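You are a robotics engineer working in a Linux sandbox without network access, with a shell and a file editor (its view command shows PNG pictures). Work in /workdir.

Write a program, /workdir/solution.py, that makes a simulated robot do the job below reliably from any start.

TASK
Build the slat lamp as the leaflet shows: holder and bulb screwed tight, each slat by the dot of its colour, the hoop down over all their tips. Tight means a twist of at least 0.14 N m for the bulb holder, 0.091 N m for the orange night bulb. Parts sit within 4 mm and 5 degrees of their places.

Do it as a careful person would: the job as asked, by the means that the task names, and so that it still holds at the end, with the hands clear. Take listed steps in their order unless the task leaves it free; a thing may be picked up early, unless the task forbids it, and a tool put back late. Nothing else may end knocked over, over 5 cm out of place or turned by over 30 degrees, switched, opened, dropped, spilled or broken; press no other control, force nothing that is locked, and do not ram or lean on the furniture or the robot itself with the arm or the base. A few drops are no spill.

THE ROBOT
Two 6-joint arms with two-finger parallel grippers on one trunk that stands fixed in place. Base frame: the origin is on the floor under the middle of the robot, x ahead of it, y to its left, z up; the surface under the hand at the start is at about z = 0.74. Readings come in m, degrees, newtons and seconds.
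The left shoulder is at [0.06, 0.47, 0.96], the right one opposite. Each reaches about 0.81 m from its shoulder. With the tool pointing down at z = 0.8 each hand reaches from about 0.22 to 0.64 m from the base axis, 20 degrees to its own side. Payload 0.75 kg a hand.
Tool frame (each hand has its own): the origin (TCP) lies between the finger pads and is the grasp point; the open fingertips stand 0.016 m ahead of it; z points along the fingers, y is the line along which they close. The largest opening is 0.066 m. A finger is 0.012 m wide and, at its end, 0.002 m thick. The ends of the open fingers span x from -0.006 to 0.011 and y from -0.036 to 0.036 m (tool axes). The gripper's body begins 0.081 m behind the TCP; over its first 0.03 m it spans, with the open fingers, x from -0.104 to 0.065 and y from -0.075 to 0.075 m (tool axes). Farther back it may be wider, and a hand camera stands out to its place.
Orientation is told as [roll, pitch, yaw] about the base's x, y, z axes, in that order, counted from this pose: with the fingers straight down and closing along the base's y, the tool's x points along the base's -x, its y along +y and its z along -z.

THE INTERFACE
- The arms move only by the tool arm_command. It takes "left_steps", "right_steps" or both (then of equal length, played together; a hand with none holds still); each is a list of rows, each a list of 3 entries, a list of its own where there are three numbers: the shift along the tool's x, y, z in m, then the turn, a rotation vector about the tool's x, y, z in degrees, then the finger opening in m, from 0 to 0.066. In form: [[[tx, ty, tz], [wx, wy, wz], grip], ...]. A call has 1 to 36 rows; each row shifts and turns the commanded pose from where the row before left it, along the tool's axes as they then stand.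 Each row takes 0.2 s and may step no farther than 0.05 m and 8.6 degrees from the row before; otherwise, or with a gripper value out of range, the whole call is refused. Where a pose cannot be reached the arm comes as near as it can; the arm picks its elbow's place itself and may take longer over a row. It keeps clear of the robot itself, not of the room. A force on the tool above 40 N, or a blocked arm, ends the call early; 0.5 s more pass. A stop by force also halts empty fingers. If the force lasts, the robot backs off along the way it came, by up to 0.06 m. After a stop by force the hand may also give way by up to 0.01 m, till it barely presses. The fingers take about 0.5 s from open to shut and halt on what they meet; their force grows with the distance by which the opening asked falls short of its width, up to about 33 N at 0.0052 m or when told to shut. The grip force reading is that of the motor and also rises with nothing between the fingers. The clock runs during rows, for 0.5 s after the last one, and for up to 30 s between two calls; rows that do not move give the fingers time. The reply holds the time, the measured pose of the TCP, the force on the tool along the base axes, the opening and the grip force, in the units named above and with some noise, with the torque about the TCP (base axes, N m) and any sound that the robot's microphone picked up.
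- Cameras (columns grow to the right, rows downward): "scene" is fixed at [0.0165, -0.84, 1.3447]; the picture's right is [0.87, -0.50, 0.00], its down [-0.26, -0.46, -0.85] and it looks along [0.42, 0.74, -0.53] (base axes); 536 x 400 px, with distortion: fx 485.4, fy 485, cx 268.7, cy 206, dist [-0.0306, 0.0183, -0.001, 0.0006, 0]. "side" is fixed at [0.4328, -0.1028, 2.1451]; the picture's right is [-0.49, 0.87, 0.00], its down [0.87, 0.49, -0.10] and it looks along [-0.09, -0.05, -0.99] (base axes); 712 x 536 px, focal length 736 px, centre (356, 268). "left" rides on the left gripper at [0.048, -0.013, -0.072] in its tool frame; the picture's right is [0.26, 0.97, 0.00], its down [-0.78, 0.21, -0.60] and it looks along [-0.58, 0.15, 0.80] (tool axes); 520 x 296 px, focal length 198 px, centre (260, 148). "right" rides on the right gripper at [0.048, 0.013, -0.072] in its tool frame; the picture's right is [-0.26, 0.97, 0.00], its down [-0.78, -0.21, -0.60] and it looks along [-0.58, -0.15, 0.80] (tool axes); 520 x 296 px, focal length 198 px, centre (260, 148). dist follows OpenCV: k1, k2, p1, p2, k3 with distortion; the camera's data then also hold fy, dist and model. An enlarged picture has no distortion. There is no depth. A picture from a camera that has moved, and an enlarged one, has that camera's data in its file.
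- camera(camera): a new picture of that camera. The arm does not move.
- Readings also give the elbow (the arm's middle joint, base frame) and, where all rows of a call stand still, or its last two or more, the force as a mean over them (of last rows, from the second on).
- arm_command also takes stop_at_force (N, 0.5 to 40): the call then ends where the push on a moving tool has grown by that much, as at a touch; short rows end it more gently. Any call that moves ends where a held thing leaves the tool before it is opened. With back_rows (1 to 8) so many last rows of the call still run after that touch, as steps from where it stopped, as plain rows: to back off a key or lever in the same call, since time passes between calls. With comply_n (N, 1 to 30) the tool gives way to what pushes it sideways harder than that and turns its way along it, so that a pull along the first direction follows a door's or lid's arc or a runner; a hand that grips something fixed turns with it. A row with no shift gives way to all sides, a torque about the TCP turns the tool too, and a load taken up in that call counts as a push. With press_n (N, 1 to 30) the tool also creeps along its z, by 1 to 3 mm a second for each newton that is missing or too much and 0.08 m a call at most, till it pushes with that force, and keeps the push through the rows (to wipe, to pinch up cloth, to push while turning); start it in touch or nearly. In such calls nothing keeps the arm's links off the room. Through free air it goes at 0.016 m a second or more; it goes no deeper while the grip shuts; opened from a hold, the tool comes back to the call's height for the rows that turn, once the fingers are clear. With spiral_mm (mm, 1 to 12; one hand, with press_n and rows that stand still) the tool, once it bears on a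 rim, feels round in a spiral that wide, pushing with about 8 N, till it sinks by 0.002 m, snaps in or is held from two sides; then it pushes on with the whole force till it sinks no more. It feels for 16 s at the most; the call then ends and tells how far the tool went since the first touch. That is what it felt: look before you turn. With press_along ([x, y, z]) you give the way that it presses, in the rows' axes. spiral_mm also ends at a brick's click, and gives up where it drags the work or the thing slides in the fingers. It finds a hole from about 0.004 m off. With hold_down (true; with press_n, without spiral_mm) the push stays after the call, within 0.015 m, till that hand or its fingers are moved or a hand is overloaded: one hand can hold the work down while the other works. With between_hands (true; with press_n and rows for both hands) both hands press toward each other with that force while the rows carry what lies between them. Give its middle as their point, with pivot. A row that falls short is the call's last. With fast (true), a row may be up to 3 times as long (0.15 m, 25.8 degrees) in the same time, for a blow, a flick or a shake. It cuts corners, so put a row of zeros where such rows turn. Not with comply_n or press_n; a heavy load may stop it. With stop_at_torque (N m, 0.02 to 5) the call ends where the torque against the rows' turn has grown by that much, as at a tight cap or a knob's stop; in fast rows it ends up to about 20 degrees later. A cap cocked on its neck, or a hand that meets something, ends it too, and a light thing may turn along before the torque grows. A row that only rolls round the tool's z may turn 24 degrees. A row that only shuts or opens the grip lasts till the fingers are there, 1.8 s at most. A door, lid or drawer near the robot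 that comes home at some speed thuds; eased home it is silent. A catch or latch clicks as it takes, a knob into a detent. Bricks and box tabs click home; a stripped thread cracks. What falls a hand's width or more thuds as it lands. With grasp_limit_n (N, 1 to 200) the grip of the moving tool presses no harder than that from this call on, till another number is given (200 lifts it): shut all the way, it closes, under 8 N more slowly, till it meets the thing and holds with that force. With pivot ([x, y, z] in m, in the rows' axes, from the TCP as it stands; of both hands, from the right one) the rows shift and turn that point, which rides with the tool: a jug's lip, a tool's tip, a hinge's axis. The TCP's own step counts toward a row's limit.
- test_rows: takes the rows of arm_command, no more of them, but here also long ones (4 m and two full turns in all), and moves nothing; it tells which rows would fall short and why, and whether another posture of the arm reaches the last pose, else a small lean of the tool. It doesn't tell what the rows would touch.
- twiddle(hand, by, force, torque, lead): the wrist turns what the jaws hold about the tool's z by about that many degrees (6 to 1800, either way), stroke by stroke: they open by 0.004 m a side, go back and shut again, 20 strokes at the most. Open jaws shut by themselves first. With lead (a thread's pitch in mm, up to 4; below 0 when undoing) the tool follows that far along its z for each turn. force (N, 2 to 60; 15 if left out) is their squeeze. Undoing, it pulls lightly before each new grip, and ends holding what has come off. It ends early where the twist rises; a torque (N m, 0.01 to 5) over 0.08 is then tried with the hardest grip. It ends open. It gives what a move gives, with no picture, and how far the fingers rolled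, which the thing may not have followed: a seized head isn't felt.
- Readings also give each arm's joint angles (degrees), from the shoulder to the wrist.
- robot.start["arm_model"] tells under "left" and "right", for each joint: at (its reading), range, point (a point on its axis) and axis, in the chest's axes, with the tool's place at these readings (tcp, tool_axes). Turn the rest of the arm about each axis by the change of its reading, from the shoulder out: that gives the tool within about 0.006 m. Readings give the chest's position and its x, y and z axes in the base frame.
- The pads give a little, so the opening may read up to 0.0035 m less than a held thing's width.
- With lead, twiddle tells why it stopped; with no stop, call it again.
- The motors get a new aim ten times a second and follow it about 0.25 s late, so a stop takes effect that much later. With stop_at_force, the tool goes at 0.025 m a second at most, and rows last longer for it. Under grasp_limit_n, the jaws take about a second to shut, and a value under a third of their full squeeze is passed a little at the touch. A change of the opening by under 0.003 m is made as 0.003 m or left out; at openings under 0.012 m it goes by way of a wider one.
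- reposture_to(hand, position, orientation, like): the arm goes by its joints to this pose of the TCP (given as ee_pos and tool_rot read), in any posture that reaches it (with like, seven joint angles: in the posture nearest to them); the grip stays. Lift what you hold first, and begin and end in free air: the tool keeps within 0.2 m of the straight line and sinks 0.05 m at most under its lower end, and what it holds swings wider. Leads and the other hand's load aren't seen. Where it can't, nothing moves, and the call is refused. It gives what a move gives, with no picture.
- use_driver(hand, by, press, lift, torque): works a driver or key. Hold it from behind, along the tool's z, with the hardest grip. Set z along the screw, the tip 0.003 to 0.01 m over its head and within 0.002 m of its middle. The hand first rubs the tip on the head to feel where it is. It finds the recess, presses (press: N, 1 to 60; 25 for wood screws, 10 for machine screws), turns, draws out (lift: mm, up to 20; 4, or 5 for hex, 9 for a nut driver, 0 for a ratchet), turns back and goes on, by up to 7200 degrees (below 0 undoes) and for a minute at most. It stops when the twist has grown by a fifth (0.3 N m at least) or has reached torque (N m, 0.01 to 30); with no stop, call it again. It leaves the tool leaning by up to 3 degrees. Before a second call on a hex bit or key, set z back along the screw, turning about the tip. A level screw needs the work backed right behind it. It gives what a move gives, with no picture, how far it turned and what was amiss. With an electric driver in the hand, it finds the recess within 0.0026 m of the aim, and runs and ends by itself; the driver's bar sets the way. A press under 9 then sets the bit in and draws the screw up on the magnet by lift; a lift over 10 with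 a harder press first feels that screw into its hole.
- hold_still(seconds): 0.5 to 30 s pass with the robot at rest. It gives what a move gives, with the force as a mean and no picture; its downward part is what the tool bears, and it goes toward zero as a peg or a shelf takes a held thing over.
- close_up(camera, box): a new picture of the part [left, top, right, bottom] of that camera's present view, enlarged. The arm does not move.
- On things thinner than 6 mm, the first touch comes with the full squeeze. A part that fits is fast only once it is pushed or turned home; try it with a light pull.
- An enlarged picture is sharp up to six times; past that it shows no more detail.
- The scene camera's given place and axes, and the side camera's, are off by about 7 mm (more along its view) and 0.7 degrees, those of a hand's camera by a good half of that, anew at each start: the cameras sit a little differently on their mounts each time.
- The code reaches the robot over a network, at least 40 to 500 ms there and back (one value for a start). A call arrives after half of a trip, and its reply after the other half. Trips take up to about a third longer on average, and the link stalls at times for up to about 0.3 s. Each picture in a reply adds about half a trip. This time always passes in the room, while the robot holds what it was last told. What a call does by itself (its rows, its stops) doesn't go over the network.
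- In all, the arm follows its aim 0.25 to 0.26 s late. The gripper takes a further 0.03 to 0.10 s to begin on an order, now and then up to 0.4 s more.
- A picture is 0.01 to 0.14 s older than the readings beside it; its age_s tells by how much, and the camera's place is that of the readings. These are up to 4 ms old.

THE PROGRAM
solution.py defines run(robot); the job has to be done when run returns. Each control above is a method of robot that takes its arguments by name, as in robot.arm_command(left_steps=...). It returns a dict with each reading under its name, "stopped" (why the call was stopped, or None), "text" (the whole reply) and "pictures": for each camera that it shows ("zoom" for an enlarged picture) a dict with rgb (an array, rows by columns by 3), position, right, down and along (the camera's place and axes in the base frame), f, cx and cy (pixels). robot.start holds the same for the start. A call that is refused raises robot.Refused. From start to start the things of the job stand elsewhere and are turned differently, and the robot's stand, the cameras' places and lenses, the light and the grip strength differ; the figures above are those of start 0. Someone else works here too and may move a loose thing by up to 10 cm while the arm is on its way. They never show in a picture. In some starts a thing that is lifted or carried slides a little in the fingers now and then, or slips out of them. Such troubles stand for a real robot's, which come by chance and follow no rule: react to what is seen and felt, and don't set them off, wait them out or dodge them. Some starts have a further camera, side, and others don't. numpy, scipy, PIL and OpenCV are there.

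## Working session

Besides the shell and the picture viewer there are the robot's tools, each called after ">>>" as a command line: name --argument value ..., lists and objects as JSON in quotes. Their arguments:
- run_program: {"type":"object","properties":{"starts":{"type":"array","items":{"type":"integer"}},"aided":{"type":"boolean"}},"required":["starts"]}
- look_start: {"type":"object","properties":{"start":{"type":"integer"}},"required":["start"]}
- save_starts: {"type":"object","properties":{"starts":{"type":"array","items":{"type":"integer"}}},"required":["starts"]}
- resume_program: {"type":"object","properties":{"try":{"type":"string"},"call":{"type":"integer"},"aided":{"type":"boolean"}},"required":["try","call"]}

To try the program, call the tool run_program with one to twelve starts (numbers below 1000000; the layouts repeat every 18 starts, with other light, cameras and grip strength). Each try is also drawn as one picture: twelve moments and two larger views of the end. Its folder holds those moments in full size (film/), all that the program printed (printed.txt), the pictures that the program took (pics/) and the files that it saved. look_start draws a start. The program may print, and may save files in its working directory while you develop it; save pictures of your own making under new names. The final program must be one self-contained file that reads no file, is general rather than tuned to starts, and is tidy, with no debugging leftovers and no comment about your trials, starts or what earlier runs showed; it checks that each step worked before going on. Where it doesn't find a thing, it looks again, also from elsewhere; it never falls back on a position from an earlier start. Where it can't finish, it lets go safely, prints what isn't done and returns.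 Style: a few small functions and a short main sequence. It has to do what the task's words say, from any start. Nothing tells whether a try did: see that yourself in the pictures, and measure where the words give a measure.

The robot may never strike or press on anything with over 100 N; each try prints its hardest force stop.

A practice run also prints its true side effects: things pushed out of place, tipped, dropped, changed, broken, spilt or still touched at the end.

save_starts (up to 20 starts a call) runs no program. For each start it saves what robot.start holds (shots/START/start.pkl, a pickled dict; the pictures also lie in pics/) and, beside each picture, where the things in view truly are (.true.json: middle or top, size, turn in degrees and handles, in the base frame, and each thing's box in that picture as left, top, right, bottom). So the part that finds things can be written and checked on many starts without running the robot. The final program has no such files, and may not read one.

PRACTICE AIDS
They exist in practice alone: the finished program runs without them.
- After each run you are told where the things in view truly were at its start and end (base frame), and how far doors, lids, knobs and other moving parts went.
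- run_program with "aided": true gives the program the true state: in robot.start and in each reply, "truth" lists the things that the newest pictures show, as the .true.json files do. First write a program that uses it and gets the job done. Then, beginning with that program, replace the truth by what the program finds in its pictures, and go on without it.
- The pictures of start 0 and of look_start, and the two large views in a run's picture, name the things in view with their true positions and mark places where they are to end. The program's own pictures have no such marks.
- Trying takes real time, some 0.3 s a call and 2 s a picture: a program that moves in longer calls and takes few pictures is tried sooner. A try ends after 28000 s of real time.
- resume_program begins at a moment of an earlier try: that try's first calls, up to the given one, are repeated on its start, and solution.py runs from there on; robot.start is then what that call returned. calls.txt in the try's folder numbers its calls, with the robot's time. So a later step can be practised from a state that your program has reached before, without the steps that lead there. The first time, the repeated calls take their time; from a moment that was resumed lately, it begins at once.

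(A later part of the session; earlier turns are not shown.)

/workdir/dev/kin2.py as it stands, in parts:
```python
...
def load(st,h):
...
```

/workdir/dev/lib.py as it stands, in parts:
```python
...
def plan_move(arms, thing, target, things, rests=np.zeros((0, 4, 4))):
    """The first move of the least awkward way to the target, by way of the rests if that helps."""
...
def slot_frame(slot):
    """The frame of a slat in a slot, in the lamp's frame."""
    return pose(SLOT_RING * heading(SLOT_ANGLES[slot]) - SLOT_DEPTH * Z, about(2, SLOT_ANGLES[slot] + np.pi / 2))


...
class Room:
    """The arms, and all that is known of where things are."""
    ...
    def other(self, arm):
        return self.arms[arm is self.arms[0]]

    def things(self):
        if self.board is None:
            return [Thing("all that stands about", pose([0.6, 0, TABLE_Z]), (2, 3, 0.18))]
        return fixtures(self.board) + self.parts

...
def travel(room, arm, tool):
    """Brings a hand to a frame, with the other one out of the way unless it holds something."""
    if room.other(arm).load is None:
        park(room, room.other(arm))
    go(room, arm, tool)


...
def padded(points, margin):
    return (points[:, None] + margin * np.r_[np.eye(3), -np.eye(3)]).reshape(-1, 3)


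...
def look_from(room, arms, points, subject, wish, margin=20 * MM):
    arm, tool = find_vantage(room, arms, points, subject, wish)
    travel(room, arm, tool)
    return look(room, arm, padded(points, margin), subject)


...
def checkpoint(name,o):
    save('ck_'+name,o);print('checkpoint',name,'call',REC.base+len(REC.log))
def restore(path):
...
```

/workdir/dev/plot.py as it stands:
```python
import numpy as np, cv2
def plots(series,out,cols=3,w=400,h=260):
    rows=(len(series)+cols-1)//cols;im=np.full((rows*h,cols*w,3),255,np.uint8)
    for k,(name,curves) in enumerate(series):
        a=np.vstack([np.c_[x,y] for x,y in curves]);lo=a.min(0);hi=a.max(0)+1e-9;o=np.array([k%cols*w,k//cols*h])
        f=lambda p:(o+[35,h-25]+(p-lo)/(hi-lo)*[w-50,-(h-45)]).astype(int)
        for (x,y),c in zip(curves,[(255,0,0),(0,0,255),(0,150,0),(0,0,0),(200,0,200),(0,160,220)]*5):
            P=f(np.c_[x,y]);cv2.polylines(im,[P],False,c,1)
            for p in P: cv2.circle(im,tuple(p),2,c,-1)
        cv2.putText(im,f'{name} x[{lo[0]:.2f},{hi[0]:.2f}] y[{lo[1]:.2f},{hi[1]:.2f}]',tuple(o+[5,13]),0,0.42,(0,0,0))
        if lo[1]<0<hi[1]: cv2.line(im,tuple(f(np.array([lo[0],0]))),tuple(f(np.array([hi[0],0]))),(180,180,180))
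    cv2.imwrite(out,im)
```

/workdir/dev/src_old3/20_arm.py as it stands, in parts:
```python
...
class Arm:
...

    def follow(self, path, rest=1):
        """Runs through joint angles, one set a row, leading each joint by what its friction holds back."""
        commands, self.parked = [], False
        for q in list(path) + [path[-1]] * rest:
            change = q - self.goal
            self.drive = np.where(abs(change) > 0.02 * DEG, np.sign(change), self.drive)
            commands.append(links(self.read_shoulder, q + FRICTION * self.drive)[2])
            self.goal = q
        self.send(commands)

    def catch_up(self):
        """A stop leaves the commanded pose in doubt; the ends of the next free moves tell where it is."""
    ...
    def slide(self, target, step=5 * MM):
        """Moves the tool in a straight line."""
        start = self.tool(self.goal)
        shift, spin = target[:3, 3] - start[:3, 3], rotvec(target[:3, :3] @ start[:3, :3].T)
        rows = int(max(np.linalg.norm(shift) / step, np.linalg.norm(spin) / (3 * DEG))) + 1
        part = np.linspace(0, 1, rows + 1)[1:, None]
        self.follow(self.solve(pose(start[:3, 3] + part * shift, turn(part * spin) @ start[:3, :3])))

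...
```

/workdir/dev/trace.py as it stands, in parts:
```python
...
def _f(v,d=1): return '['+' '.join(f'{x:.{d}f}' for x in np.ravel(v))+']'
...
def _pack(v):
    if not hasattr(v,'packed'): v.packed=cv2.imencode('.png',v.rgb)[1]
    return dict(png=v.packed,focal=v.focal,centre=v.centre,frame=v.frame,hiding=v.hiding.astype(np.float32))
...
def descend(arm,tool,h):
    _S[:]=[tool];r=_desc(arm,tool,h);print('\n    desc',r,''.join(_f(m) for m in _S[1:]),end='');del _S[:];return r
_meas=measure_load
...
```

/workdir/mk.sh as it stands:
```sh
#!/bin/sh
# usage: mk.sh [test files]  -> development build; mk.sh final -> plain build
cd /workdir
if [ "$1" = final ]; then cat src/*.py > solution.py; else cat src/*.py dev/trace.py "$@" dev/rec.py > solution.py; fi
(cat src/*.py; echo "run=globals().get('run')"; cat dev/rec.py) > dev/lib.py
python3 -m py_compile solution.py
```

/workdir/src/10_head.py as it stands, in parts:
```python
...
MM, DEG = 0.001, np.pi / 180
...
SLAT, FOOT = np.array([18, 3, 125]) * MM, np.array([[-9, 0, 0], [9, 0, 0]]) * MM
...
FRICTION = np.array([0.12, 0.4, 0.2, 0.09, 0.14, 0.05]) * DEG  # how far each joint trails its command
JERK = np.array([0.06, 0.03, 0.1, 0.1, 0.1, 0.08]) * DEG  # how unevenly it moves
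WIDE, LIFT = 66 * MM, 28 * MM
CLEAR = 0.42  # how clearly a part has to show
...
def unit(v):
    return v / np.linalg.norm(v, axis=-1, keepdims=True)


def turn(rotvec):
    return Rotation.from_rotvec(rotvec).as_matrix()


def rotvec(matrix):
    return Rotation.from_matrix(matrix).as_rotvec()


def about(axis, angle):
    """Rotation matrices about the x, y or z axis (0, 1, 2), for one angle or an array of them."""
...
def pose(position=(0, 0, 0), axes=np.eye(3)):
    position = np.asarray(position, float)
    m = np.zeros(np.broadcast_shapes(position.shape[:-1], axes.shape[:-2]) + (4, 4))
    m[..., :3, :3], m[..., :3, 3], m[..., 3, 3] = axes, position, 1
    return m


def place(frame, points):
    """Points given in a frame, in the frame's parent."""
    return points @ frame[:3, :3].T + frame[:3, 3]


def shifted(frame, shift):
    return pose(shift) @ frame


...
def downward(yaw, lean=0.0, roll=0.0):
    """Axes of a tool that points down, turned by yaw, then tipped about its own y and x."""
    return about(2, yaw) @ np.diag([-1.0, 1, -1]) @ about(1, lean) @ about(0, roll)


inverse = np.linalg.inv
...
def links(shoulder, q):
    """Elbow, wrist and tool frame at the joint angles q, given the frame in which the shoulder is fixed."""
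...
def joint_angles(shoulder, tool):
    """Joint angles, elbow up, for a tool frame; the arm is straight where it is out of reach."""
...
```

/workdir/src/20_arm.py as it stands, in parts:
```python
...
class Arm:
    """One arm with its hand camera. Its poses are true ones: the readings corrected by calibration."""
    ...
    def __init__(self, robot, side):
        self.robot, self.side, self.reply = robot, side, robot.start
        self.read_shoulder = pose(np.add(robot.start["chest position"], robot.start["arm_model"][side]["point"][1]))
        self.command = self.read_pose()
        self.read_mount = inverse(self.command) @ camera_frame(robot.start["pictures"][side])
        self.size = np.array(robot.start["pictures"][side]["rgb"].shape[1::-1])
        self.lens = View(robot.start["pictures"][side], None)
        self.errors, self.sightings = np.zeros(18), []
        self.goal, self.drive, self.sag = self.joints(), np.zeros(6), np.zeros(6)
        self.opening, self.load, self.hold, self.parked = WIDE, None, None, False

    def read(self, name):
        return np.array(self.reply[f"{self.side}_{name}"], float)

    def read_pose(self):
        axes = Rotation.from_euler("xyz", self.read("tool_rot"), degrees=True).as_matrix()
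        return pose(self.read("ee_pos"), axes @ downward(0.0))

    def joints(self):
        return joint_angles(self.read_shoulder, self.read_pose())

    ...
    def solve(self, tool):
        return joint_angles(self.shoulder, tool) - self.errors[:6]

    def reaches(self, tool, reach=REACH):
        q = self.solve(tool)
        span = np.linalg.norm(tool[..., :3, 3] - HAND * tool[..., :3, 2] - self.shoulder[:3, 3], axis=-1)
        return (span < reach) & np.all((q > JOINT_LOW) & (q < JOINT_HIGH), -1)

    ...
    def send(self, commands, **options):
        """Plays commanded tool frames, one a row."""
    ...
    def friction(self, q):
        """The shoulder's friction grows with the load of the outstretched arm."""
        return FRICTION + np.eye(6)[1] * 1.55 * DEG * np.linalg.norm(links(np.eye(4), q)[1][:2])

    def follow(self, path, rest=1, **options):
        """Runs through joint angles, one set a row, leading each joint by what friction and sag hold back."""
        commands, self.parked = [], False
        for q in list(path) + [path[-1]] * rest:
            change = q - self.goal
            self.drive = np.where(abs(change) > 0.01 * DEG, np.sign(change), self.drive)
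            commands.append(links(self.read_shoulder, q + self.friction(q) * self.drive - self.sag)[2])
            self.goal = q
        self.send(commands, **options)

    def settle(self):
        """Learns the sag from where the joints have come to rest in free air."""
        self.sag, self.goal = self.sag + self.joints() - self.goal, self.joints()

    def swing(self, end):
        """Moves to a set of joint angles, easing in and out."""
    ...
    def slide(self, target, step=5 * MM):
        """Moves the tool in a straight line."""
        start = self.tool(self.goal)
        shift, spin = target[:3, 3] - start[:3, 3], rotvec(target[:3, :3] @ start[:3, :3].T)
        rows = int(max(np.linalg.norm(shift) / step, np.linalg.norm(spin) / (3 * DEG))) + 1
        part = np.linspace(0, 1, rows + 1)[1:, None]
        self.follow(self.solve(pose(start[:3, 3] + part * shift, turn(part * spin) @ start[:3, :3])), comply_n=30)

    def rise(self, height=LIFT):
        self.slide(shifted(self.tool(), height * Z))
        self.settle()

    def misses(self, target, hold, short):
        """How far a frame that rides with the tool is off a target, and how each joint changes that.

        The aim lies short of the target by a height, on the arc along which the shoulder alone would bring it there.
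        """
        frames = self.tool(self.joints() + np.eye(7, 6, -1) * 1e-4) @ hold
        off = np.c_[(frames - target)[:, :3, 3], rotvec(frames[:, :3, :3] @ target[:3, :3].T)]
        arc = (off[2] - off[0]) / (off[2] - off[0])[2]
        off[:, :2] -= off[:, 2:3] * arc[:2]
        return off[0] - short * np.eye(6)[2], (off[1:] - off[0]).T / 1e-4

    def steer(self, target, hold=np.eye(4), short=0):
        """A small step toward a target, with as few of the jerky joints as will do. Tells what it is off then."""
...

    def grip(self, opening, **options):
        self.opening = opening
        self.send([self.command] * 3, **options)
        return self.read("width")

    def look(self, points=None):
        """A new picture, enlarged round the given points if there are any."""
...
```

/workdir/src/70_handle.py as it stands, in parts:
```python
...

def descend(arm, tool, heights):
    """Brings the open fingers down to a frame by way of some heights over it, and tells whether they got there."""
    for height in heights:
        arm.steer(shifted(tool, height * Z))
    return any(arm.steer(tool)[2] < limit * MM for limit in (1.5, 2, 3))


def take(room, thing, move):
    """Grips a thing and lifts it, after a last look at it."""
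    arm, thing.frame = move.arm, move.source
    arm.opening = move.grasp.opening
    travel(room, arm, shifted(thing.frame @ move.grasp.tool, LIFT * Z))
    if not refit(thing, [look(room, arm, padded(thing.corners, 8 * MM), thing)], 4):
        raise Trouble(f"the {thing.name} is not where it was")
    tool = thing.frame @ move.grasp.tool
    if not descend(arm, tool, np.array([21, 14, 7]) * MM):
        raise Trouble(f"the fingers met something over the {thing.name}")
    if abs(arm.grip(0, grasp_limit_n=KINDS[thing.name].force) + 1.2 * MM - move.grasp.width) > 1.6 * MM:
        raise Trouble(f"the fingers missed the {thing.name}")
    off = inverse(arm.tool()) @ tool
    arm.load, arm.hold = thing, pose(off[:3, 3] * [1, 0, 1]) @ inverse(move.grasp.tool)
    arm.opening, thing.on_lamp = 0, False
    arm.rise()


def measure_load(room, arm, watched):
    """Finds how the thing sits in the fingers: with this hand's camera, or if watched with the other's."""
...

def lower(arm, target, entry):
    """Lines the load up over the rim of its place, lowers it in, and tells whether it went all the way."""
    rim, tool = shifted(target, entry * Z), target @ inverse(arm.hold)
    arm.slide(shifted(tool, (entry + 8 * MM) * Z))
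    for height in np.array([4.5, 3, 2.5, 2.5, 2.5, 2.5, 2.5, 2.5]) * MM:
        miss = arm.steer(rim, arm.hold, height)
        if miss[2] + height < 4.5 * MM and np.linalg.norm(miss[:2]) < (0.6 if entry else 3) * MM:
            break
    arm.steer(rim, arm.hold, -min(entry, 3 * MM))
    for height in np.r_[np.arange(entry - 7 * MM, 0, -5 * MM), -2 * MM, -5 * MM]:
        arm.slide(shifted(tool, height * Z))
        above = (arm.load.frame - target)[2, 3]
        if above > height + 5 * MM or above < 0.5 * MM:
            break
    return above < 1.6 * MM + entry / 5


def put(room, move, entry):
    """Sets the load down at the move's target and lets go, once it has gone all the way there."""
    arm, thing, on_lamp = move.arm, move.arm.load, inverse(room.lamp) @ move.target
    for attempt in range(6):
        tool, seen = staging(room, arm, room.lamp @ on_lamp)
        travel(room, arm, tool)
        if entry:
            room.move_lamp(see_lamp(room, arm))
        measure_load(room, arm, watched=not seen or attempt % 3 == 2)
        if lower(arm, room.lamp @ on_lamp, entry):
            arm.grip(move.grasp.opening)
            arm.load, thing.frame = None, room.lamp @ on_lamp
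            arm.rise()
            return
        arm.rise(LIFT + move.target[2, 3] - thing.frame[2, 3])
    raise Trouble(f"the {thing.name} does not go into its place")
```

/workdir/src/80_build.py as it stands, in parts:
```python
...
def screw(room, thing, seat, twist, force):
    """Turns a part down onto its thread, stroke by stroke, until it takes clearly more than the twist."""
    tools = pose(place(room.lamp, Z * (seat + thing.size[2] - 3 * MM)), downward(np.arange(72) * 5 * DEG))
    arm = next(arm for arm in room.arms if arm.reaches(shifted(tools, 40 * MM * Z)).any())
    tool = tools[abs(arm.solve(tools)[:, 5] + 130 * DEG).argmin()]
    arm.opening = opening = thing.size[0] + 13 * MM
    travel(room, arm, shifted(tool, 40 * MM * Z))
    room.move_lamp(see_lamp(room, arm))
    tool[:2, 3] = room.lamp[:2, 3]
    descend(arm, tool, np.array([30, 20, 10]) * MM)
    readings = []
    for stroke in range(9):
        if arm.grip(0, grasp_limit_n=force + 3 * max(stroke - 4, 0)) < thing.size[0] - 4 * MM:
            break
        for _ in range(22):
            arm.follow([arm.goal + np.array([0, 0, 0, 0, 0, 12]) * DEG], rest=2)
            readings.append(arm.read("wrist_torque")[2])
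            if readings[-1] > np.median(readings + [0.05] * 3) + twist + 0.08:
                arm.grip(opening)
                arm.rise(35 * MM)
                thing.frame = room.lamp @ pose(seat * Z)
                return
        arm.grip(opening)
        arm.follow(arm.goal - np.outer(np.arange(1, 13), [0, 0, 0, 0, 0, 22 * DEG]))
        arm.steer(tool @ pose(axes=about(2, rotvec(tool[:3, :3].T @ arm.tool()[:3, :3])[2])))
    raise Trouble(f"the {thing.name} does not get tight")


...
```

```bash
cd /workdir && cat > dev/t_fr.py <<'EOF'
def run(robot):
    room=Room(robot)
    D=[]
    for arm in room.arms: arm.rise(5*MM)
    arm=room.arms[0]
    q=arm.solve(pose([0.42,-0.3,0.95],downward(0.5,0.1)))
    arm.swing(q-0.05);arm.swing(q)
    for name,step in (('j4',[0,0,0,.03,0,0]),('j5',[0,0,0,0,.03,0]),('j2',[0,.1,0,0,0,0]),('j1',[.02,0,0,0,0,0]),('j6',[0,0,0,0,0,.1]),('x',None),('z',None),('y',None)):
        L=[]
        for i in range(36):
            if step is None: c=shifted(arm.command,{'x':X*.2,'y':Y*.2,'z':-Z*.8}[name]*MM)
            else: c=links(arm.read_shoulder,joint_angles(arm.read_shoulder,arm.command)+np.array(step)*DEG)[2]
            arm.send([c]*2,comply_n=30)
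            L.append((joint_angles(arm.read_shoulder,c),arm.joints(),c,arm.read_pose(),arm.read('joint angles')))
        D.append((name,L))
    _pk.dump(D,open('fr.pkl','wb'))
EOF
./mk.sh dev/t_fr.py; cat > dev/fr9.py <<'EOF'
from vw import *
from plot import plots
D=pickle.load(open(f'/workdir/runs/{sys.argv[1]}/fr.pkl','rb'));S=[]
for n,L in D:
    J=np.array([l[4] for l in L])[:,[0,1,3,4,5,6]];P=np.array([(l[3]-l[2])[:3,3] for l in L])/MM;x=np.arange(len(L))
    M=np.array([l[1]-l[0] for l in L])/DEG
    S.append((n+' joint lag',[(x,M[:,j]-M[:,j].mean()+j*.6) for j in range(6)]));S.append((n+' tcp lag',[(x,P[:,j]-P[:,j].mean()+2*j) for j in range(3)]))
plots(S,'/workdir/m.png',4,400,260)
EOF
```

```text
(no output)
```

>>> run_program --starts '[7]' --aided true

```text
start 7: the program ran to its end; ended at 301 s after 292 calls; force stops 0; side effects: none; picture: runs/033_start7/film.png
truly, at the start (base frame, m): shade slat middle [0.324, -0.195, 0.813], turned -90.0 degrees; shade slat middle [0.278, 0.115, 0.813], turned -90.0 degrees; shade slat middle [0.416, -0.195, 0.813], turned -90.0 degrees; shade slat middle [0.462, 0.115, 0.813], turned -90.0 degrees; shade slat middle [0.37, 0.115, 0.813], turned -90.0 degrees; shade slat middle [0.462, -0.195, 0.813], turned -90.0 degrees; shade slat middle [0.508, 0.115, 0.813], turned -90.0 degrees; shade slat middle [0.278, -0.195, 0.813], turned -90.0 degrees; shade slat middle [0.508, -0.195, 0.813], turned -90.0 degrees; shade slat middle [0.416, 0.115, 0.813], turned -90.0 degrees; shade slat middle [0.324, 0.115, 0.813], turned -90.0 degrees; shade slat middle [0.37, -0.195, 0.813], turned -90.0 degrees; grooved hoop middle [0.38, 0.221, 0.758], turned 167.0 degrees; bulb holder middle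 [0.376, -0.287, 0.766], turned 123.0 degrees; orange night bulb middle [0.439, -0.308, 0.763], turned 139.0 degrees; slotted lamp base middle [0.405, -0.04, 0.771], turned -90.0 degrees
truly, at the end (base frame, m): shade slat middle [0.324, -0.195, 0.813], turned -90.0 degrees; shade slat middle [0.278, 0.115, 0.813], turned -90.0 degrees; shade slat middle [0.416, -0.195, 0.813], turned -90.0 degrees; shade slat middle [0.462, 0.115, 0.813], turned -90.0 degrees; shade slat middle [0.37, 0.115, 0.813], turned -90.0 degrees; shade slat middle [0.462, -0.195, 0.813], turned -90.0 degrees; shade slat middle [0.508, 0.115, 0.813], turned -90.0 degrees; shade slat middle [0.278, -0.195, 0.813], turned -90.0 degrees; shade slat middle [0.508, -0.195, 0.813], turned -90.0 degrees; shade slat middle [0.416, 0.115, 0.813], turned -90.0 degrees; shade slat middle [0.324, 0.115, 0.813], turned -90.0 degrees; shade slat middle [0.37, -0.195, 0.813], turned -90.0 degrees; grooved hoop middle [0.38, 0.221, 0.758], turned 167.0 degrees; bulb holder middle [0.376, -0.287, 0.766], turned 123.0 degrees; orange night bulb middle [0.439, -0.308, 0.763], turned 139.0 degrees; slotted lamp base middle [0.405, -0.04, 0.771], turned -90.0 degrees
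```

```bash
cd /workdir/dev && rm -f ../m.png; python3 fr9.py 033_start7
```

```text
(no output)
```

View /workdir/m.png

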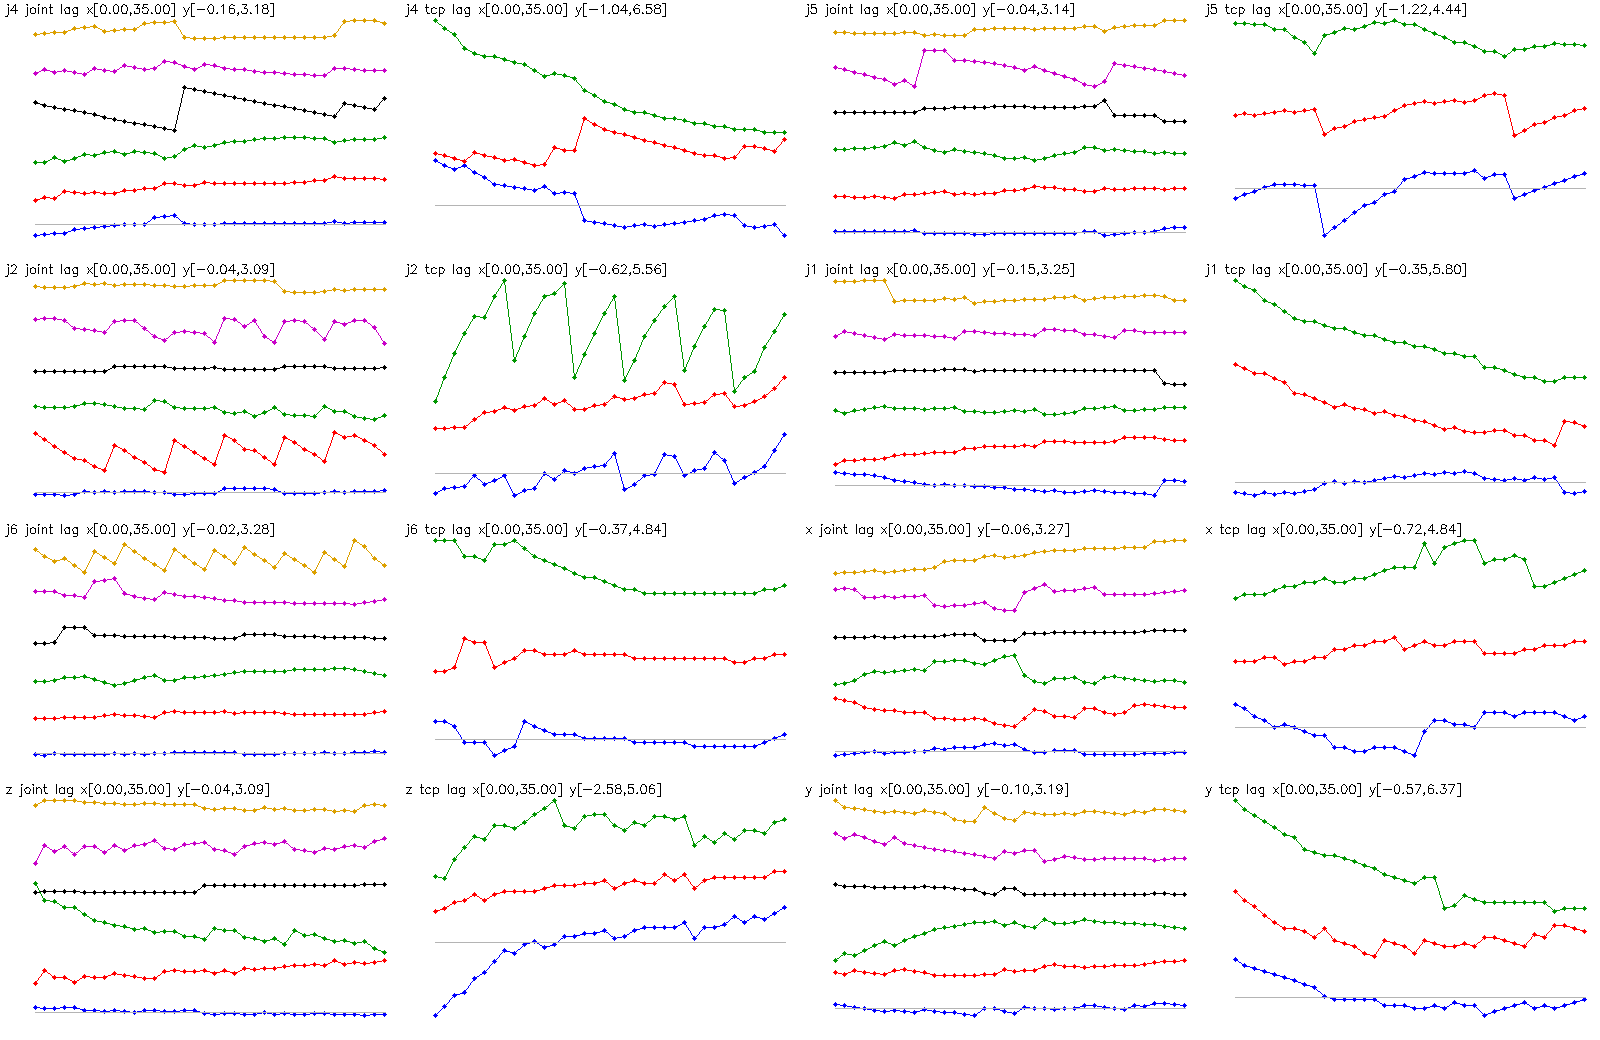

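```bash
cd /workdir && cat > dev/ed.py <<'EOF'
def sub(f,a,b):
    f='/workdir/'+f;s=open(f).read();assert s.count(a)==1,(f,a,s.count(a));open(f,'w').write(s.replace(a,b))
def between(f,a,b,new):
    f='/workdir/'+f;s=open(f).read();i=s.index(a);j=s.index(b,i) if b else len(s);open(f,'w').write(s[:i]+new+s[j:])
EOF
cd dev && python3 - <<'EOF'
from ed import *
sub('src/10_head.py','JERK = np.array([0.06, 0.03, 0.1, 0.1, 0.1, 0.08]) * DEG  # how unevenly it moves\n','')
f='src/20_arm.py'
sub(f,'self.goal, self.drive, self.sag =','self.goal, self.slack, self.sag =')
between(f,'    def follow(','    def settle(','''    def follow(self, path, rest=1):
        """Runs through joint angles, one set a row, leading each joint by what friction and sag hold back."""
        commands, self.parked = [], False
        for q in list(path) + [path[-1]] * rest:
            change = q - self.goal
            self.slack = np.where(abs(change) > 0.01 * DEG, np.sign(change) * self.friction(q), self.slack)
            commands.append(links(self.read_shoulder, q + self.slack - self.sag)[2])
            self.goal = q
        self.send(commands)

''')
sub(f,"@ start[:3, :3])), comply_n=30)","@ start[:3, :3])))")
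between(f,'    def misses(','    def grip(','''    def steer(self, target, hold=np.eye(4)):
        """A fine step of the tool, or of a frame that it holds, toward a target. Tells how far off it is then.

        The arm follows small turns only in jumps, so the step is a pure shift: the best of many that are tried
        on a model of the joints' friction.
        """
        random, play = np.random.default_rng(0), self.friction(self.goal)
        shift = (target - self.tool(self.goal) @ hold)[:3, 3]
        for spread in (4 * MM, 1.5 * MM, 0.4 * MM):
            shifts = shift + random.normal(0, spread, (1500, 3))
            changes = joint_angles(self.read_shoulder, shifted(self.command, shifts)) - joint_angles(self.read_shoulder, self.command)
            taken_up = np.clip(self.slack + 0.9 * changes, -play, play) - self.slack
            misses = (self.tool(self.goal + changes - taken_up) @ hold - target)[:, :3, 3]
            best = np.linalg.norm(np.c_[misses / MM * [3, 3, 1], taken_up / (0.3 * DEG)], axis=1).argmin()
            shift = shifts[best]
        self.goal, self.slack = self.goal + changes[best] - taken_up[best], self.slack + taken_up[best]
        self.send(shifted(self.command, np.outer((0.5, 1, 1), shift)), comply_n=30)
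        return (self.tool() @ hold - target)[:3, 3]

''')
EOF
cd .. && cat > dev/t_fr.py <<'EOF'
def run(robot):
    room=Room(robot)
    D=[];rng=np.random.default_rng(1)
    for arm in room.arms: arm.rise(5*MM)
    for arm in room.arms[:1]:
      sy=arm.read_shoulder[1,3]
      for x,z,yaw,lean,L in ((0.61,.9,0,0,.115),(0.58,.9,1,5,.115),(0.53,.9,-1,10,.115),(0.45,.9,0,0,.115),(0.36,.9,2,0,.115),(0.68,.9,0,-20,.115),(.6,.86,0,-55,.02),(.5,.86,1.2,-55,.02)):
        for rep in range(2):
            tool=pose(np.array([x,sy,z])+rng.normal(0,.003,3),downward(yaw+rng.normal(0,.03),(lean+rng.normal())*DEG))
            if not arm.reaches(tool) or abs(lean)>15 and tool[0,2]<0: tool=pose(tool[:3,3],downward(yaw,-lean*DEG))
            hold=inverse(tool)@pose(tool[:3,3]-L*Z);T=tool@hold
            arm.swing(arm.solve(shifted(tool,[0.02,.01,.06])));arm.swing(arm.solve(shifted(tool,[0,.02,.014])))
            arm.slide(shifted(tool,12*MM*Z));M=[(arm.tool()@hold-T)[:3,3]];P=[]
            for h in (9,6.5,4,2,-2,-7,-12,-17):
                arm.settle();q0=arm.goal;s0=arm.slack
                M.append(arm.steer(shifted(T,h*MM*Z),hold)+h*MM*Z);P.append((q0,s0,arm.goal,arm.slack,arm.joints()))
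            print((arm.goal/DEG).round(),''.join(_f(m/MM) for m in M),_f(rotvec(arm.tool()[:3,:3]@tool[:3,:3].T)/DEG))
            D.append((M,P));arm.settle()
    _pk.dump(D,open('fr.pkl','wb'))
EOF
sed -i 's/^    _S\[:\]=\[tool\]/    _S[:]=[tool]/' dev/trace.py; ./mk.sh dev/t_fr.py
```

```text
(no output)
```

>>> run_program --starts '[7]' --aided true

```text
start 7: the program ran to its end; ended at 212 s after 135 calls; force stops 0; side effects: none; picture: runs/034_start7/film.png
truly, at the start (base frame, m): shade slat middle [0.324, -0.195, 0.813], turned -90.0 degrees; shade slat middle [0.278, 0.115, 0.813], turned -90.0 degrees; shade slat middle [0.416, -0.195, 0.813], turned -90.0 degrees; shade slat middle [0.462, 0.115, 0.813], turned -90.0 degrees; shade slat middle [0.37, 0.115, 0.813], turned -90.0 degrees; shade slat middle [0.462, -0.195, 0.813], turned -90.0 degrees; shade slat middle [0.508, 0.115, 0.813], turned -90.0 degrees; shade slat middle [0.278, -0.195, 0.813], turned -90.0 degrees; shade slat middle [0.508, -0.195, 0.813], turned -90.0 degrees; shade slat middle [0.416, 0.115, 0.813], turned -90.0 degrees; shade slat middle [0.324, 0.115, 0.813], turned -90.0 degrees; shade slat middle [0.37, -0.195, 0.813], turned -90.0 degrees; grooved hoop middle [0.38, 0.221, 0.758], turned 167.0 degrees; bulb holder middle [0.376, -0.287, 0.766], turned 123.0 degrees; orange night bulb middle [0.439, -0.308, 0.763], turned 139.0 degrees; slotted lamp base middle [0.405, -0.04, 0.771], turned -90.0 degrees
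truly, at the end (base frame, m): shade slat middle [0.324, -0.195, 0.813], turned -90.0 degrees; shade slat middle [0.278, 0.115, 0.813], turned -90.0 degrees; shade slat middle [0.416, -0.195, 0.813], turned -90.0 degrees; shade slat middle [0.462, 0.115, 0.813], turned -90.0 degrees; shade slat middle [0.37, 0.115, 0.813], turned -90.0 degrees; shade slat middle [0.462, -0.195, 0.813], turned -90.0 degrees; shade slat middle [0.508, 0.115, 0.813], turned -90.0 degrees; shade slat middle [0.278, -0.195, 0.813], turned -90.0 degrees; shade slat middle [0.508, -0.195, 0.813], turned -90.0 degrees; shade slat middle [0.416, 0.115, 0.813], turned -90.0 degrees; shade slat middle [0.324, 0.115, 0.813], turned -90.0 degrees; shade slat middle [0.37, -0.195, 0.813], turned -90.0 degrees; grooved hoop middle [0.38, 0.221, 0.758], turned 167.0 degrees; bulb holder middle [0.376, -0.287, 0.766], turned 123.0 degrees; orange night bulb middle [0.439, -0.308, 0.763], turned 139.0 degrees; slotted lamp base middle [0.405, -0.04, 0.771], turned -90.0 degrees
[  0. -34.  44.  -0.  80.   3.] [-0.6 0.0 12.0][-0.7 0.0 8.9][0.2 -0.3 6.3][0.5 -0.4 5.7][0.5 -0.3 2.0][0.4 0.5 -1.1][-1.2 0.4 -8.5][0.5 0.6 -10.9][-0.6 -0.3 -17.7] [-0.4 -1.0 0.0]
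[ -0. -35.  45.   0.  80.  -1.] [-0.6 2.2 13.6][0.0 -0.2 10.6][0.9 -0.4 7.0][-0.9 -0.5 3.1][0.6 -0.3 3.1][-0.1 0.4 -2.0][-0.5 0.5 -6.9][0.7 0.4 -10.7][0.2 0.2 -17.2] [0.1 -1.1 -0.0]
[  1. -39.  52.  -4.  79. -55.] [-1.7 1.2 8.2][-1.1 -0.0 8.3][-0.8 0.1 6.8][0.7 -0.1 4.3][1.9 -0.1 3.0][-0.5 -0.1 -2.1][0.3 -0.0 -6.1][0.2 0.1 -12.0][-0.4 0.0 -17.8] [0.2 0.3 0.1]
[  1. -41.  56.  -4.  76. -54.] [0.4 1.2 13.1][-0.5 0.3 9.6][-1.7 -0.1 8.0][3.1 -0.0 7.9][-0.7 -0.2 -0.1][0.7 0.1 -1.2][-0.5 0.0 -7.1][0.3 0.2 -11.2][0.2 -0.1 -16.6] [0.1 -1.7 0.1]
[ -2. -48.  69.   6.  74.  51.] [0.7 1.0 7.9][-0.1 -0.3 8.0][-0.1 -0.4 8.1][1.4 -0.2 5.4][-1.3 0.3 0.7][0.3 0.2 -1.5][0.9 0.1 -5.4][-0.2 -0.1 -12.2][0.1 0.3 -17.5] [-0.4 -0.1 -0.0]
[ -3. -48.  69.   8.  75.  51.] [0.2 1.7 9.4][-0.6 -0.5 8.6][-0.3 -0.6 7.0][-0.2 0.3 4.3][0.4 -0.1 2.1][-0.2 0.5 -2.3][-0.0 0.1 -6.8][0.4 -0.1 -11.7][0.1 -0.4 -16.3] [-0.2 0.1 -0.0]
[ -1. -65.  96.   0.  57.  -4.] [1.2 -0.9 13.7][0.2 0.1 9.8][-0.5 0.2 6.3][-0.1 0.1 4.2][0.3 0.0 2.5][0.5 0.4 -0.8][-0.2 -0.1 -6.5][-1.4 0.1 -14.4][-1.4 -0.1 -19.3] [0.0 -1.7 0.2]
[ -0. -65.  98.   0.  56.  -1.] [0.9 -1.3 13.9][-0.4 0.2 9.6][1.1 0.0 7.4][-0.7 0.1 4.6][0.6 0.3 2.6][-0.2 0.1 -1.7][-0.4 0.1 -6.8][-1.1 -0.1 -14.4][-1.6 0.2 -18.0] [0.2 -1.8 -0.1]
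[  -1.  -81.  118.    0.   51. -114.] [1.5 1.8 13.2][1.2 -0.5 10.1][0.0 -0.8 6.8][-0.2 0.6 3.9][0.2 0.5 2.6][0.1 0.0 -1.5][-1.4 0.1 -8.6][-0.3 -0.1 -11.8][0.4 -0.1 -17.5] [0.0 -1.8 0.0]
[   1.  -80.  116.   -1.   52. -114.] [-0.2 -0.1 12.6][0.8 -0.2 9.4][1.0 -0.3 7.3][-0.1 0.5 4.1][-0.7 0.3 1.9][0.1 -0.5 -2.4][0.8 -0.1 -6.4][0.1 0.6 -12.3][-0.7 -0.0 -17.3] [-0.2 -0.5 -0.2]
[ -0. -34.  45.   0.  58.   0.] [2.6 0.9 13.3][-0.1 0.3 8.7][0.2 -0.2 8.3][-0.5 0.6 5.6][1.3 0.2 5.1][0.7 -0.3 -0.9][-1.5 -0.5 -8.6][0.6 0.2 -11.2][0.3 0.2 -16.7] [0.3 -1.4 0.3]
[  0. -35.  49.  -1.  55.   3.] [-0.8 1.4 11.1][-0.4 0.3 9.1][1.5 -0.2 8.6][0.2 -0.2 4.4][-0.4 -0.2 1.7][0.2 -0.2 -1.4][-0.3 0.1 -7.0][0.8 0.5 -10.2][-1.6 0.3 -18.5] [0.2 -1.0 0.3]

CRASH Trouble('the right arm fell short') ['swing:283', 'follow:270', '_send:1327', 'send:256']
```

```bash
cd /workdir; cat runs/034*/printed.txt
```

```text
[  0. -34.  44.  -0.  80.   3.] [-0.6 0.0 12.0][-0.7 0.0 8.9][0.2 -0.3 6.3][0.5 -0.4 5.7][0.5 -0.3 2.0][0.4 0.5 -1.1][-1.2 0.4 -8.5][0.5 0.6 -10.9][-0.6 -0.3 -17.7] [-0.4 -1.0 0.0]
[ -0. -35.  45.   0.  80.  -1.] [-0.6 2.2 13.6][0.0 -0.2 10.6][0.9 -0.4 7.0][-0.9 -0.5 3.1][0.6 -0.3 3.1][-0.1 0.4 -2.0][-0.5 0.5 -6.9][0.7 0.4 -10.7][0.2 0.2 -17.2] [0.1 -1.1 -0.0]
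[  1. -39.  52.  -4.  79. -55.] [-1.7 1.2 8.2][-1.1 -0.0 8.3][-0.8 0.1 6.8][0.7 -0.1 4.3][1.9 -0.1 3.0][-0.5 -0.1 -2.1][0.3 -0.0 -6.1][0.2 0.1 -12.0][-0.4 0.0 -17.8] [0.2 0.3 0.1]
[  1. -41.  56.  -4.  76. -54.] [0.4 1.2 13.1][-0.5 0.3 9.6][-1.7 -0.1 8.0][3.1 -0.0 7.9][-0.7 -0.2 -0.1][0.7 0.1 -1.2][-0.5 0.0 -7.1][0.3 0.2 -11.2][0.2 -0.1 -16.6] [0.1 -1.7 0.1]
[ -2. -48.  69.   6.  74.  51.] [0.7 1.0 7.9][-0.1 -0.3 8.0][-0.1 -0.4 8.1][1.4 -0.2 5.4][-1.3 0.3 0.7][0.3 0.2 -1.5][0.9 0.1 -5.4][-0.2 -0.1 -12.2][0.1 0.3 -17.5] [-0.4 -0.1 -0.0]
[ -3. -48.  69.   8.  75.  51.] [0.2 1.7 9.4][-0.6 -0.5 8.6][-0.3 -0.6 7.0][-0.2 0.3 4.3][0.4 -0.1 2.1][-0.2 0.5 -2.3][-0.0 0.1 -6.8][0.4 -0.1 -11.7][0.1 -0.4 -16.3] [-0.2 0.1 -0.0]
[ -1. -65.  96.   0.  57.  -4.] [1.2 -0.9 13.7][0.2 0.1 9.8][-0.5 0.2 6.3][-0.1 0.1 4.2][0.3 0.0 2.5][0.5 0.4 -0.8][-0.2 -0.1 -6.5][-1.4 0.1 -14.4][-1.4 -0.1 -19.3] [0.0 -1.7 0.2]
[ -0. -65.  98.   0.  56.  -1.] [0.9 -1.3 13.9][-0.4 0.2 9.6][1.1 0.0 7.4][-0.7 0.1 4.6][0.6 0.3 2.6][-0.2 0.1 -1.7][-0.4 0.1 -6.8][-1.1 -0.1 -14.4][-1.6 0.2 -18.0] [0.2 -1.8 -0.1]
[  -1.  -81.  118.    0.   51. -114.] [1.5 1.8 13.2][1.2 -0.5 10.1][0.0 -0.8 6.8][-0.2 0.6 3.9][0.2 0.5 2.6][0.1 0.0 -1.5][-1.4 0.1 -8.6][-0.3 -0.1 -11.8][0.4 -0.1 -17.5] [0.0 -1.8 0.0]
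[   1.  -80.  116.   -1.   52. -114.] [-0.2 -0.1 12.6][0.8 -0.2 9.4][1.0 -0.3 7.3][-0.1 0.5 4.1][-0.7 0.3 1.9][0.1 -0.5 -2.4][0.8 -0.1 -6.4][0.1 0.6 -12.3][-0.7 -0.0 -17.3] [-0.2 -0.5 -0.2]
[ -0. -34.  45.   0.  58.   0.] [2.6 0.9 13.3][-0.1 0.3 8.7][0.2 -0.2 8.3][-0.5 0.6 5.6][1.3 0.2 5.1][0.7 -0.3 -0.9][-1.5 -0.5 -8.6][0.6 0.2 -11.2][0.3 0.2 -16.7] [0.3 -1.4 0.3]
[  0. -35.  49.  -1.  55.   3.] [-0.8 1.4 11.1][-0.4 0.3 9.1][1.5 -0.2 8.6][0.2 -0.2 4.4][-0.4 -0.2 1.7][0.2 -0.2 -1.4][-0.3 0.1 -7.0][0.8 0.5 -10.2][-1.6 0.3 -18.5] [0.2 -1.0 0.3]

CRASH Trouble('the right arm fell short') ['swing:283', 'follow:270', '_send:1327', 'send:256']
```

```bash
cd /workdir/dev && cat > fr10.py <<'EOF'
from vw import *
st,log=pickle.load(open('/workdir/runs/034_start7/log.pkl','rb'))
class Rb: start=st
a=Arm(Rb,'right');seqs=[];cur=None
for n,k,r in log:
    if 'right_steps' not in k: continue
    c0=joint_angles(a.read_shoulder,a.command);q0=a.joints()
    for row in k['right_steps']: a.command=a.command@pose(row[0],turn(np.array(row[1])*DEG))
    a.reply=r;dc=joint_angles(a.read_shoulder,a.command)-c0
    if 'comply_n' in k: cur.append((dc,q0,a.joints()))
    else:
        cur=[(dc,q0,a.joints())];seqs.append(cur)
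seqs=[s for s in seqs if len(s)>5]
if __name__=='__main__':
  for i in (3,4,6,11):
    for dc,q0,q1 in seqs[i]: print((dc/DEG)[[0,1,2,4]].round(2),((q1-q0)/DEG)[[0,1,2,4]].round(2),((q1-q0-dc)/DEG)[[0,1,2,4]].round(2))
    print()
EOF
python3 fr10.py
```

```text
[-2.4  -0.05  1.01 -0.66] [-2.06 -0.69  1.93 -1.44] [ 0.34 -0.64  0.92 -0.78]
[-0.12  0.05  0.79 -0.84] [-0.09 -0.08  0.82 -0.75] [ 0.03 -0.13  0.04  0.1 ]
[-0.03  0.19  0.54 -0.73] [-0.02 -0.03  0.37 -0.2 ] [ 0.01 -0.22 -0.17  0.53]
[ 0.    0.44  0.66 -1.1 ] [-0.01  0.02 -0.04 -0.84] [-0.01 -0.42 -0.71  0.26]
[ 0.07 -0.34  1.24 -0.89] [-0.02 -0.07  1.69 -1.26] [-0.08  0.27  0.46 -0.38]
[ 0.09  0.2   0.31 -0.5 ] [ 0.    0.04  0.14 -0.46] [-0.09 -0.17 -0.17  0.04]
[-0.04  0.1   1.12 -1.21] [-0.01  0.03  1.11 -1.13] [ 0.04 -0.07 -0.01  0.08]
[-0.01  0.29  0.89 -1.18] [ 0.03 -0.07  0.92 -1.22] [ 0.04 -0.36  0.03 -0.04]
[-0.11  0.22  1.08 -1.3 ] [-0.01  0.03  1.02 -1.26] [ 0.1  -0.19 -0.06  0.04]

[-2.61  2.47 -0.52 -0.18] [-2.1   1.04 -0.77  0.04] [ 0.51 -1.43 -0.26  0.22]
[-0.12 -0.44 -0.08  0.53] [-0.18 -0.02  0.02  0.14] [-0.06  0.42  0.1  -0.38]
[ 0.1   0.07 -0.   -0.07] [-0.01 -0.   -0.01  0.02] [-0.11 -0.07 -0.01  0.09]
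[ 0.21  0.07  1.21 -1.28] [ 0.11  0.09  0.36 -0.8 ] [-0.1   0.02 -0.84  0.48]
[ 0.02 -0.07  0.69 -0.63] [ 0.03 -0.1   1.11 -0.87] [ 0.01 -0.03  0.42 -0.25]
[-0.07  0.4   0.44 -0.82] [-0.02  0.04  0.35 -0.75] [ 0.05 -0.35 -0.09  0.08]
[-0.03  0.3   0.6  -0.9 ] [ 0.05  0.14  0.53 -0.88] [ 0.09 -0.17 -0.07  0.02]
[ 0.03  0.27  0.86 -1.14] [-0.07  0.33  0.82 -1.07] [-0.1   0.05 -0.04  0.07]
[ 0.09  0.36  0.35 -0.71] [ 0.09  0.34  0.49 -0.89] [ 0.01 -0.03  0.14 -0.18]

[-3.38 -2.48  0.87 -0.48] [-3.3  -0.88  1.14 -0.86] [ 0.08  1.6   0.27 -0.38]
[ 0.38  0.18  0.96 -1.13] [ 0.14 -0.04  0.89 -1.04] [-0.25 -0.22 -0.08  0.09]
[-0.05  0.23  0.64 -0.87] [-0.01 -0.09  0.91 -1.11] [ 0.03 -0.32  0.26 -0.24]
[-0.03  0.26  0.41 -0.67] [-0.02  0.06  0.36 -0.62] [ 0.01 -0.2  -0.05  0.05]
[-0.02  0.19  0.4  -0.59] [ 0.06  0.01  0.35 -0.57] [ 0.07 -0.18 -0.05  0.02]
[-0.02  0.35  0.85 -1.2 ] [ 0.03 -0.04  0.78 -1.14] [ 0.05 -0.38 -0.08  0.06]
[-0.18  0.47  1.19 -1.66] [-0.09  0.04  1.18 -1.63] [ 0.09 -0.43 -0.    0.03]
[ 0.02  0.63  1.07 -1.7 ] [ 0.02  0.47  1.06 -1.62] [-0.   -0.16 -0.01  0.07]
[-0.04  0.72 -0.88  0.16] [-0.01  1.   -0.43  0.02] [ 0.04  0.29  0.45 -0.14]

[-2.2  -1.13  3.35 -2.28] [-1.85 -1.16  3.56 -2.35] [ 0.35 -0.03  0.21 -0.07]
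[-0.15  0.21  0.41 -0.62] [-0.16 -0.1   0.62 -0.73] [-0.01 -0.31  0.22 -0.11]
[-0.03  0.15  0.52 -0.67] [-0.05 -0.02  0.23 -0.61] [-0.01 -0.17 -0.29  0.06]
[ 0.1  -0.15  0.88 -0.72] [-0.   -0.04  0.87 -0.72] [-0.1   0.11 -0.01 -0.  ]
[ 0.06  0.04  0.47 -0.51] [ 0.   -0.04  0.6  -0.56] [-0.06 -0.08  0.13 -0.05]
[ 0.04  0.2   0.71 -0.91] [ 0.    0.03  0.59 -0.82] [-0.04 -0.17 -0.12  0.09]
[ 0.04  0.16  1.07 -1.23] [ 0.05  0.01  1.09 -1.2 ] [ 0.   -0.15  0.02  0.03]
[-0.06  0.25  0.96 -1.22] [-0.01 -0.06  0.84 -1.18] [ 0.05 -0.32 -0.12  0.04]
[-0.2   0.13  1.31 -1.45] [-0.03 -0.01  1.62 -1.51] [ 0.17 -0.14  0.31 -0.06]
```

```bash
cd /workdir/dev && python3 - <<'EOF'
import re,numpy as np
L=[l for l in open('/workdir/runs/034_start7/printed.txt') if l.startswith('[')]
R=np.array([[[float(x) for x in m.split()] for m in re.findall(r'\[([^\]]*)\]',l)[1:10]] for l in L])
for g in (1,.8,.6,.5,.4,.3,0):
    e=R[:,1,:2].copy();E=[]
    for k in range(2,9): e=(1-g)*e+R[:,k,:2];E.append(e)
    E=np.array(E);print(g,np.sqrt((E**2).mean((0,1))).round(2),np.sqrt((E[...,0]**2).mean(1)).round(2))
EOF
```

```text
1 [0.82 0.31] [0.88 1.08 0.88 0.4  0.82 0.67 0.84]
0.8 [0.8  0.32] [0.91 0.97 0.82 0.41 0.76 0.66 0.89]
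0.6 [0.79 0.35] [0.96 0.87 0.77 0.49 0.69 0.68 0.96]
0.5 [0.8  0.36] [0.99 0.83 0.74 0.55 0.65 0.7  1.  ]
0.4 [0.81 0.38] [1.03 0.81 0.7  0.6  0.62 0.72 1.04]
0.3 [0.82 0.39] [1.06 0.81 0.67 0.65 0.6  0.76 1.08]
0 [0.99 0.54] [1.18 0.95 0.71 0.9  0.75 1.02 1.28]
```

```bash
cd /workdir/dev && python3 - <<'EOF'
from ed import *
f='src/20_arm.py'
sub(f,'''    def steer(self, target, hold=np.eye(4)):
        """A fine step of the tool, or of a frame that it holds, toward a target. Tells how far off it is then.
''','''    def steer(self, target, hold=np.eye(4), free=True):
        """A fine step of the tool, or of a frame that it holds, toward a target. Tells how far off it is then.
''')
sub(f,'''        random, play = np''','''        if free:
            self.settle()
        random, play = np''')
f='src/70_handle.py'
between(f,'def descend(','def take(','''def descend(arm, tool, heights):
    """Brings the open fingers down to a frame by way of some heights over it, and tells whether they got there."""
    for height in heights:
        arm.settle()
        arm.slide(shifted(tool, height * MM * Z))
    return any(arm.steer(tool)[2] < limit * MM for limit in (1.5, 2, 3))


''')
sub(f,'descend(arm, tool, np.array([21, 14, 7]) * MM)','descend(arm, tool, (21, 12, 5))')
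sub(f,'pose(off[:3, 3] * [1, 0, 1]) @','pose(off[:3, 3] * [1, 0, 1], about(1, rotvec(off[:3, :3])[1])) @')
between(f,'def lower(','def put(','''def lower(arm, target, entry):
    """Lines the load up over the rim of its place, lowers it in, and tells whether it went all the way."""
    arm.slide(shifted(target, (entry + 10 * MM) * Z) @ inverse(arm.hold))
    for height in np.array([7, 4.5, 3, 2.5, 2]) * MM:
        miss = arm.steer(shifted(target, (entry + height) * Z), arm.hold)
        if miss[2] + height < 5.5 * MM and np.linalg.norm(miss[:2]) < (0.9 if entry else 3) * MM:
            break
    heights = np.r_[np.arange(entry - 2.5 * MM, 0, -6 * MM), -2 * MM, -5 * MM]
    for height in heights:
        above = height + arm.steer(shifted(target, height * Z), arm.hold, free=height == heights[0])[2]
        if above > height + 5 * MM or above < 0.5 * MM:
            break
    return above < 1.6 * MM + entry / 5


''')
f='src/80_build.py'
sub(f,'descend(arm, tool, np.array([30, 20, 10]) * MM)','descend(arm, tool, (28, 14, 6))')
sub(f,"        arm.steer(tool @ pose(axes=about(2, rotvec(tool[:3, :3].T @ arm.tool()[:3, :3])[2])))\n","        arm.steer(tool)\n")
EOF
cd ..; cat > dev/t_hp.py <<'EOF'
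def fix(room,robot):
    for arm in room.arms:
        if 'left_ee_pos' in robot.start: arm.reply=robot.start
        if not hasattr(arm,'slack'):
            arm.goal=arm.joints();arm.slack=arm.drive*arm.friction(arm.goal);arm.sag=np.zeros(6);arm.command=links(arm.read_shoulder,arm.goal+arm.slack)[2]
def run(robot):
    room=restore('/workdir/runs/032_start133/ck_slats.pkl');fix(room,robot)
    O=room.parts[-1];V=[]
    tips=np.array([place(room.lamp@slot_frame(k),SLAT*Z) for k in range(12)])
    for way in (Z,unit(Z-X),unit(Z-Y),unit(.3*Z-X)):
        V.append(_pack(look_from(room,room.arms[:1],tips,None,lambda w:-8*w@way)))
    move=plan_move(room.arms,O,room.lamp@pose(101*MM*Z),room.things());print(move.cost)
    take(room,O,move);arm=move.arm
    V.append(_pack(look(room,arm,padded(O.corners,10*MM),O)))
    measure_load(room,arm,False)
    checkpoint('held',room)
    tool=pose([0.42,0.2*np.sign(arm.read_shoulder[1,3]),1.0],downward(0.,0.))
    for k,ax in enumerate((downward(0.,-80*DEG),)):
        pass
    # show the underside to the other hand
    best=None
    for yaw in range(0,360,30):
      for lean in (-80,-60,60,80):
        for roll in (-60,0,60):
          t=pose([0.42,0.12*np.sign(arm.read_shoulder[1,3]),1.1],downward(yaw*DEG,lean*DEG,roll*DEG))
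          if arm.reaches(t):
            n=-(t@arm.hold)[:3,2];s=n@unit(np.array([-.3,-np.sign(arm.read_shoulder[1,3]),.5]))
            if best is None or s>best[0]: best=(s,t,n)
    print(best[0],best[2]);travel(room,arm,best[1])
    for way in (best[2],unit(best[2]+.6*Z),unit(best[2]-.6*X)):
        V.append(_pack(look_from(room,[room.other(arm)],O.corners,O,lambda w:-12*w@way,5*MM)))
    OUT.append(('views',V,O.frame,room.lamp))
EOF
./mk.sh dev/t_hp.py
```

```text
(no output)
```

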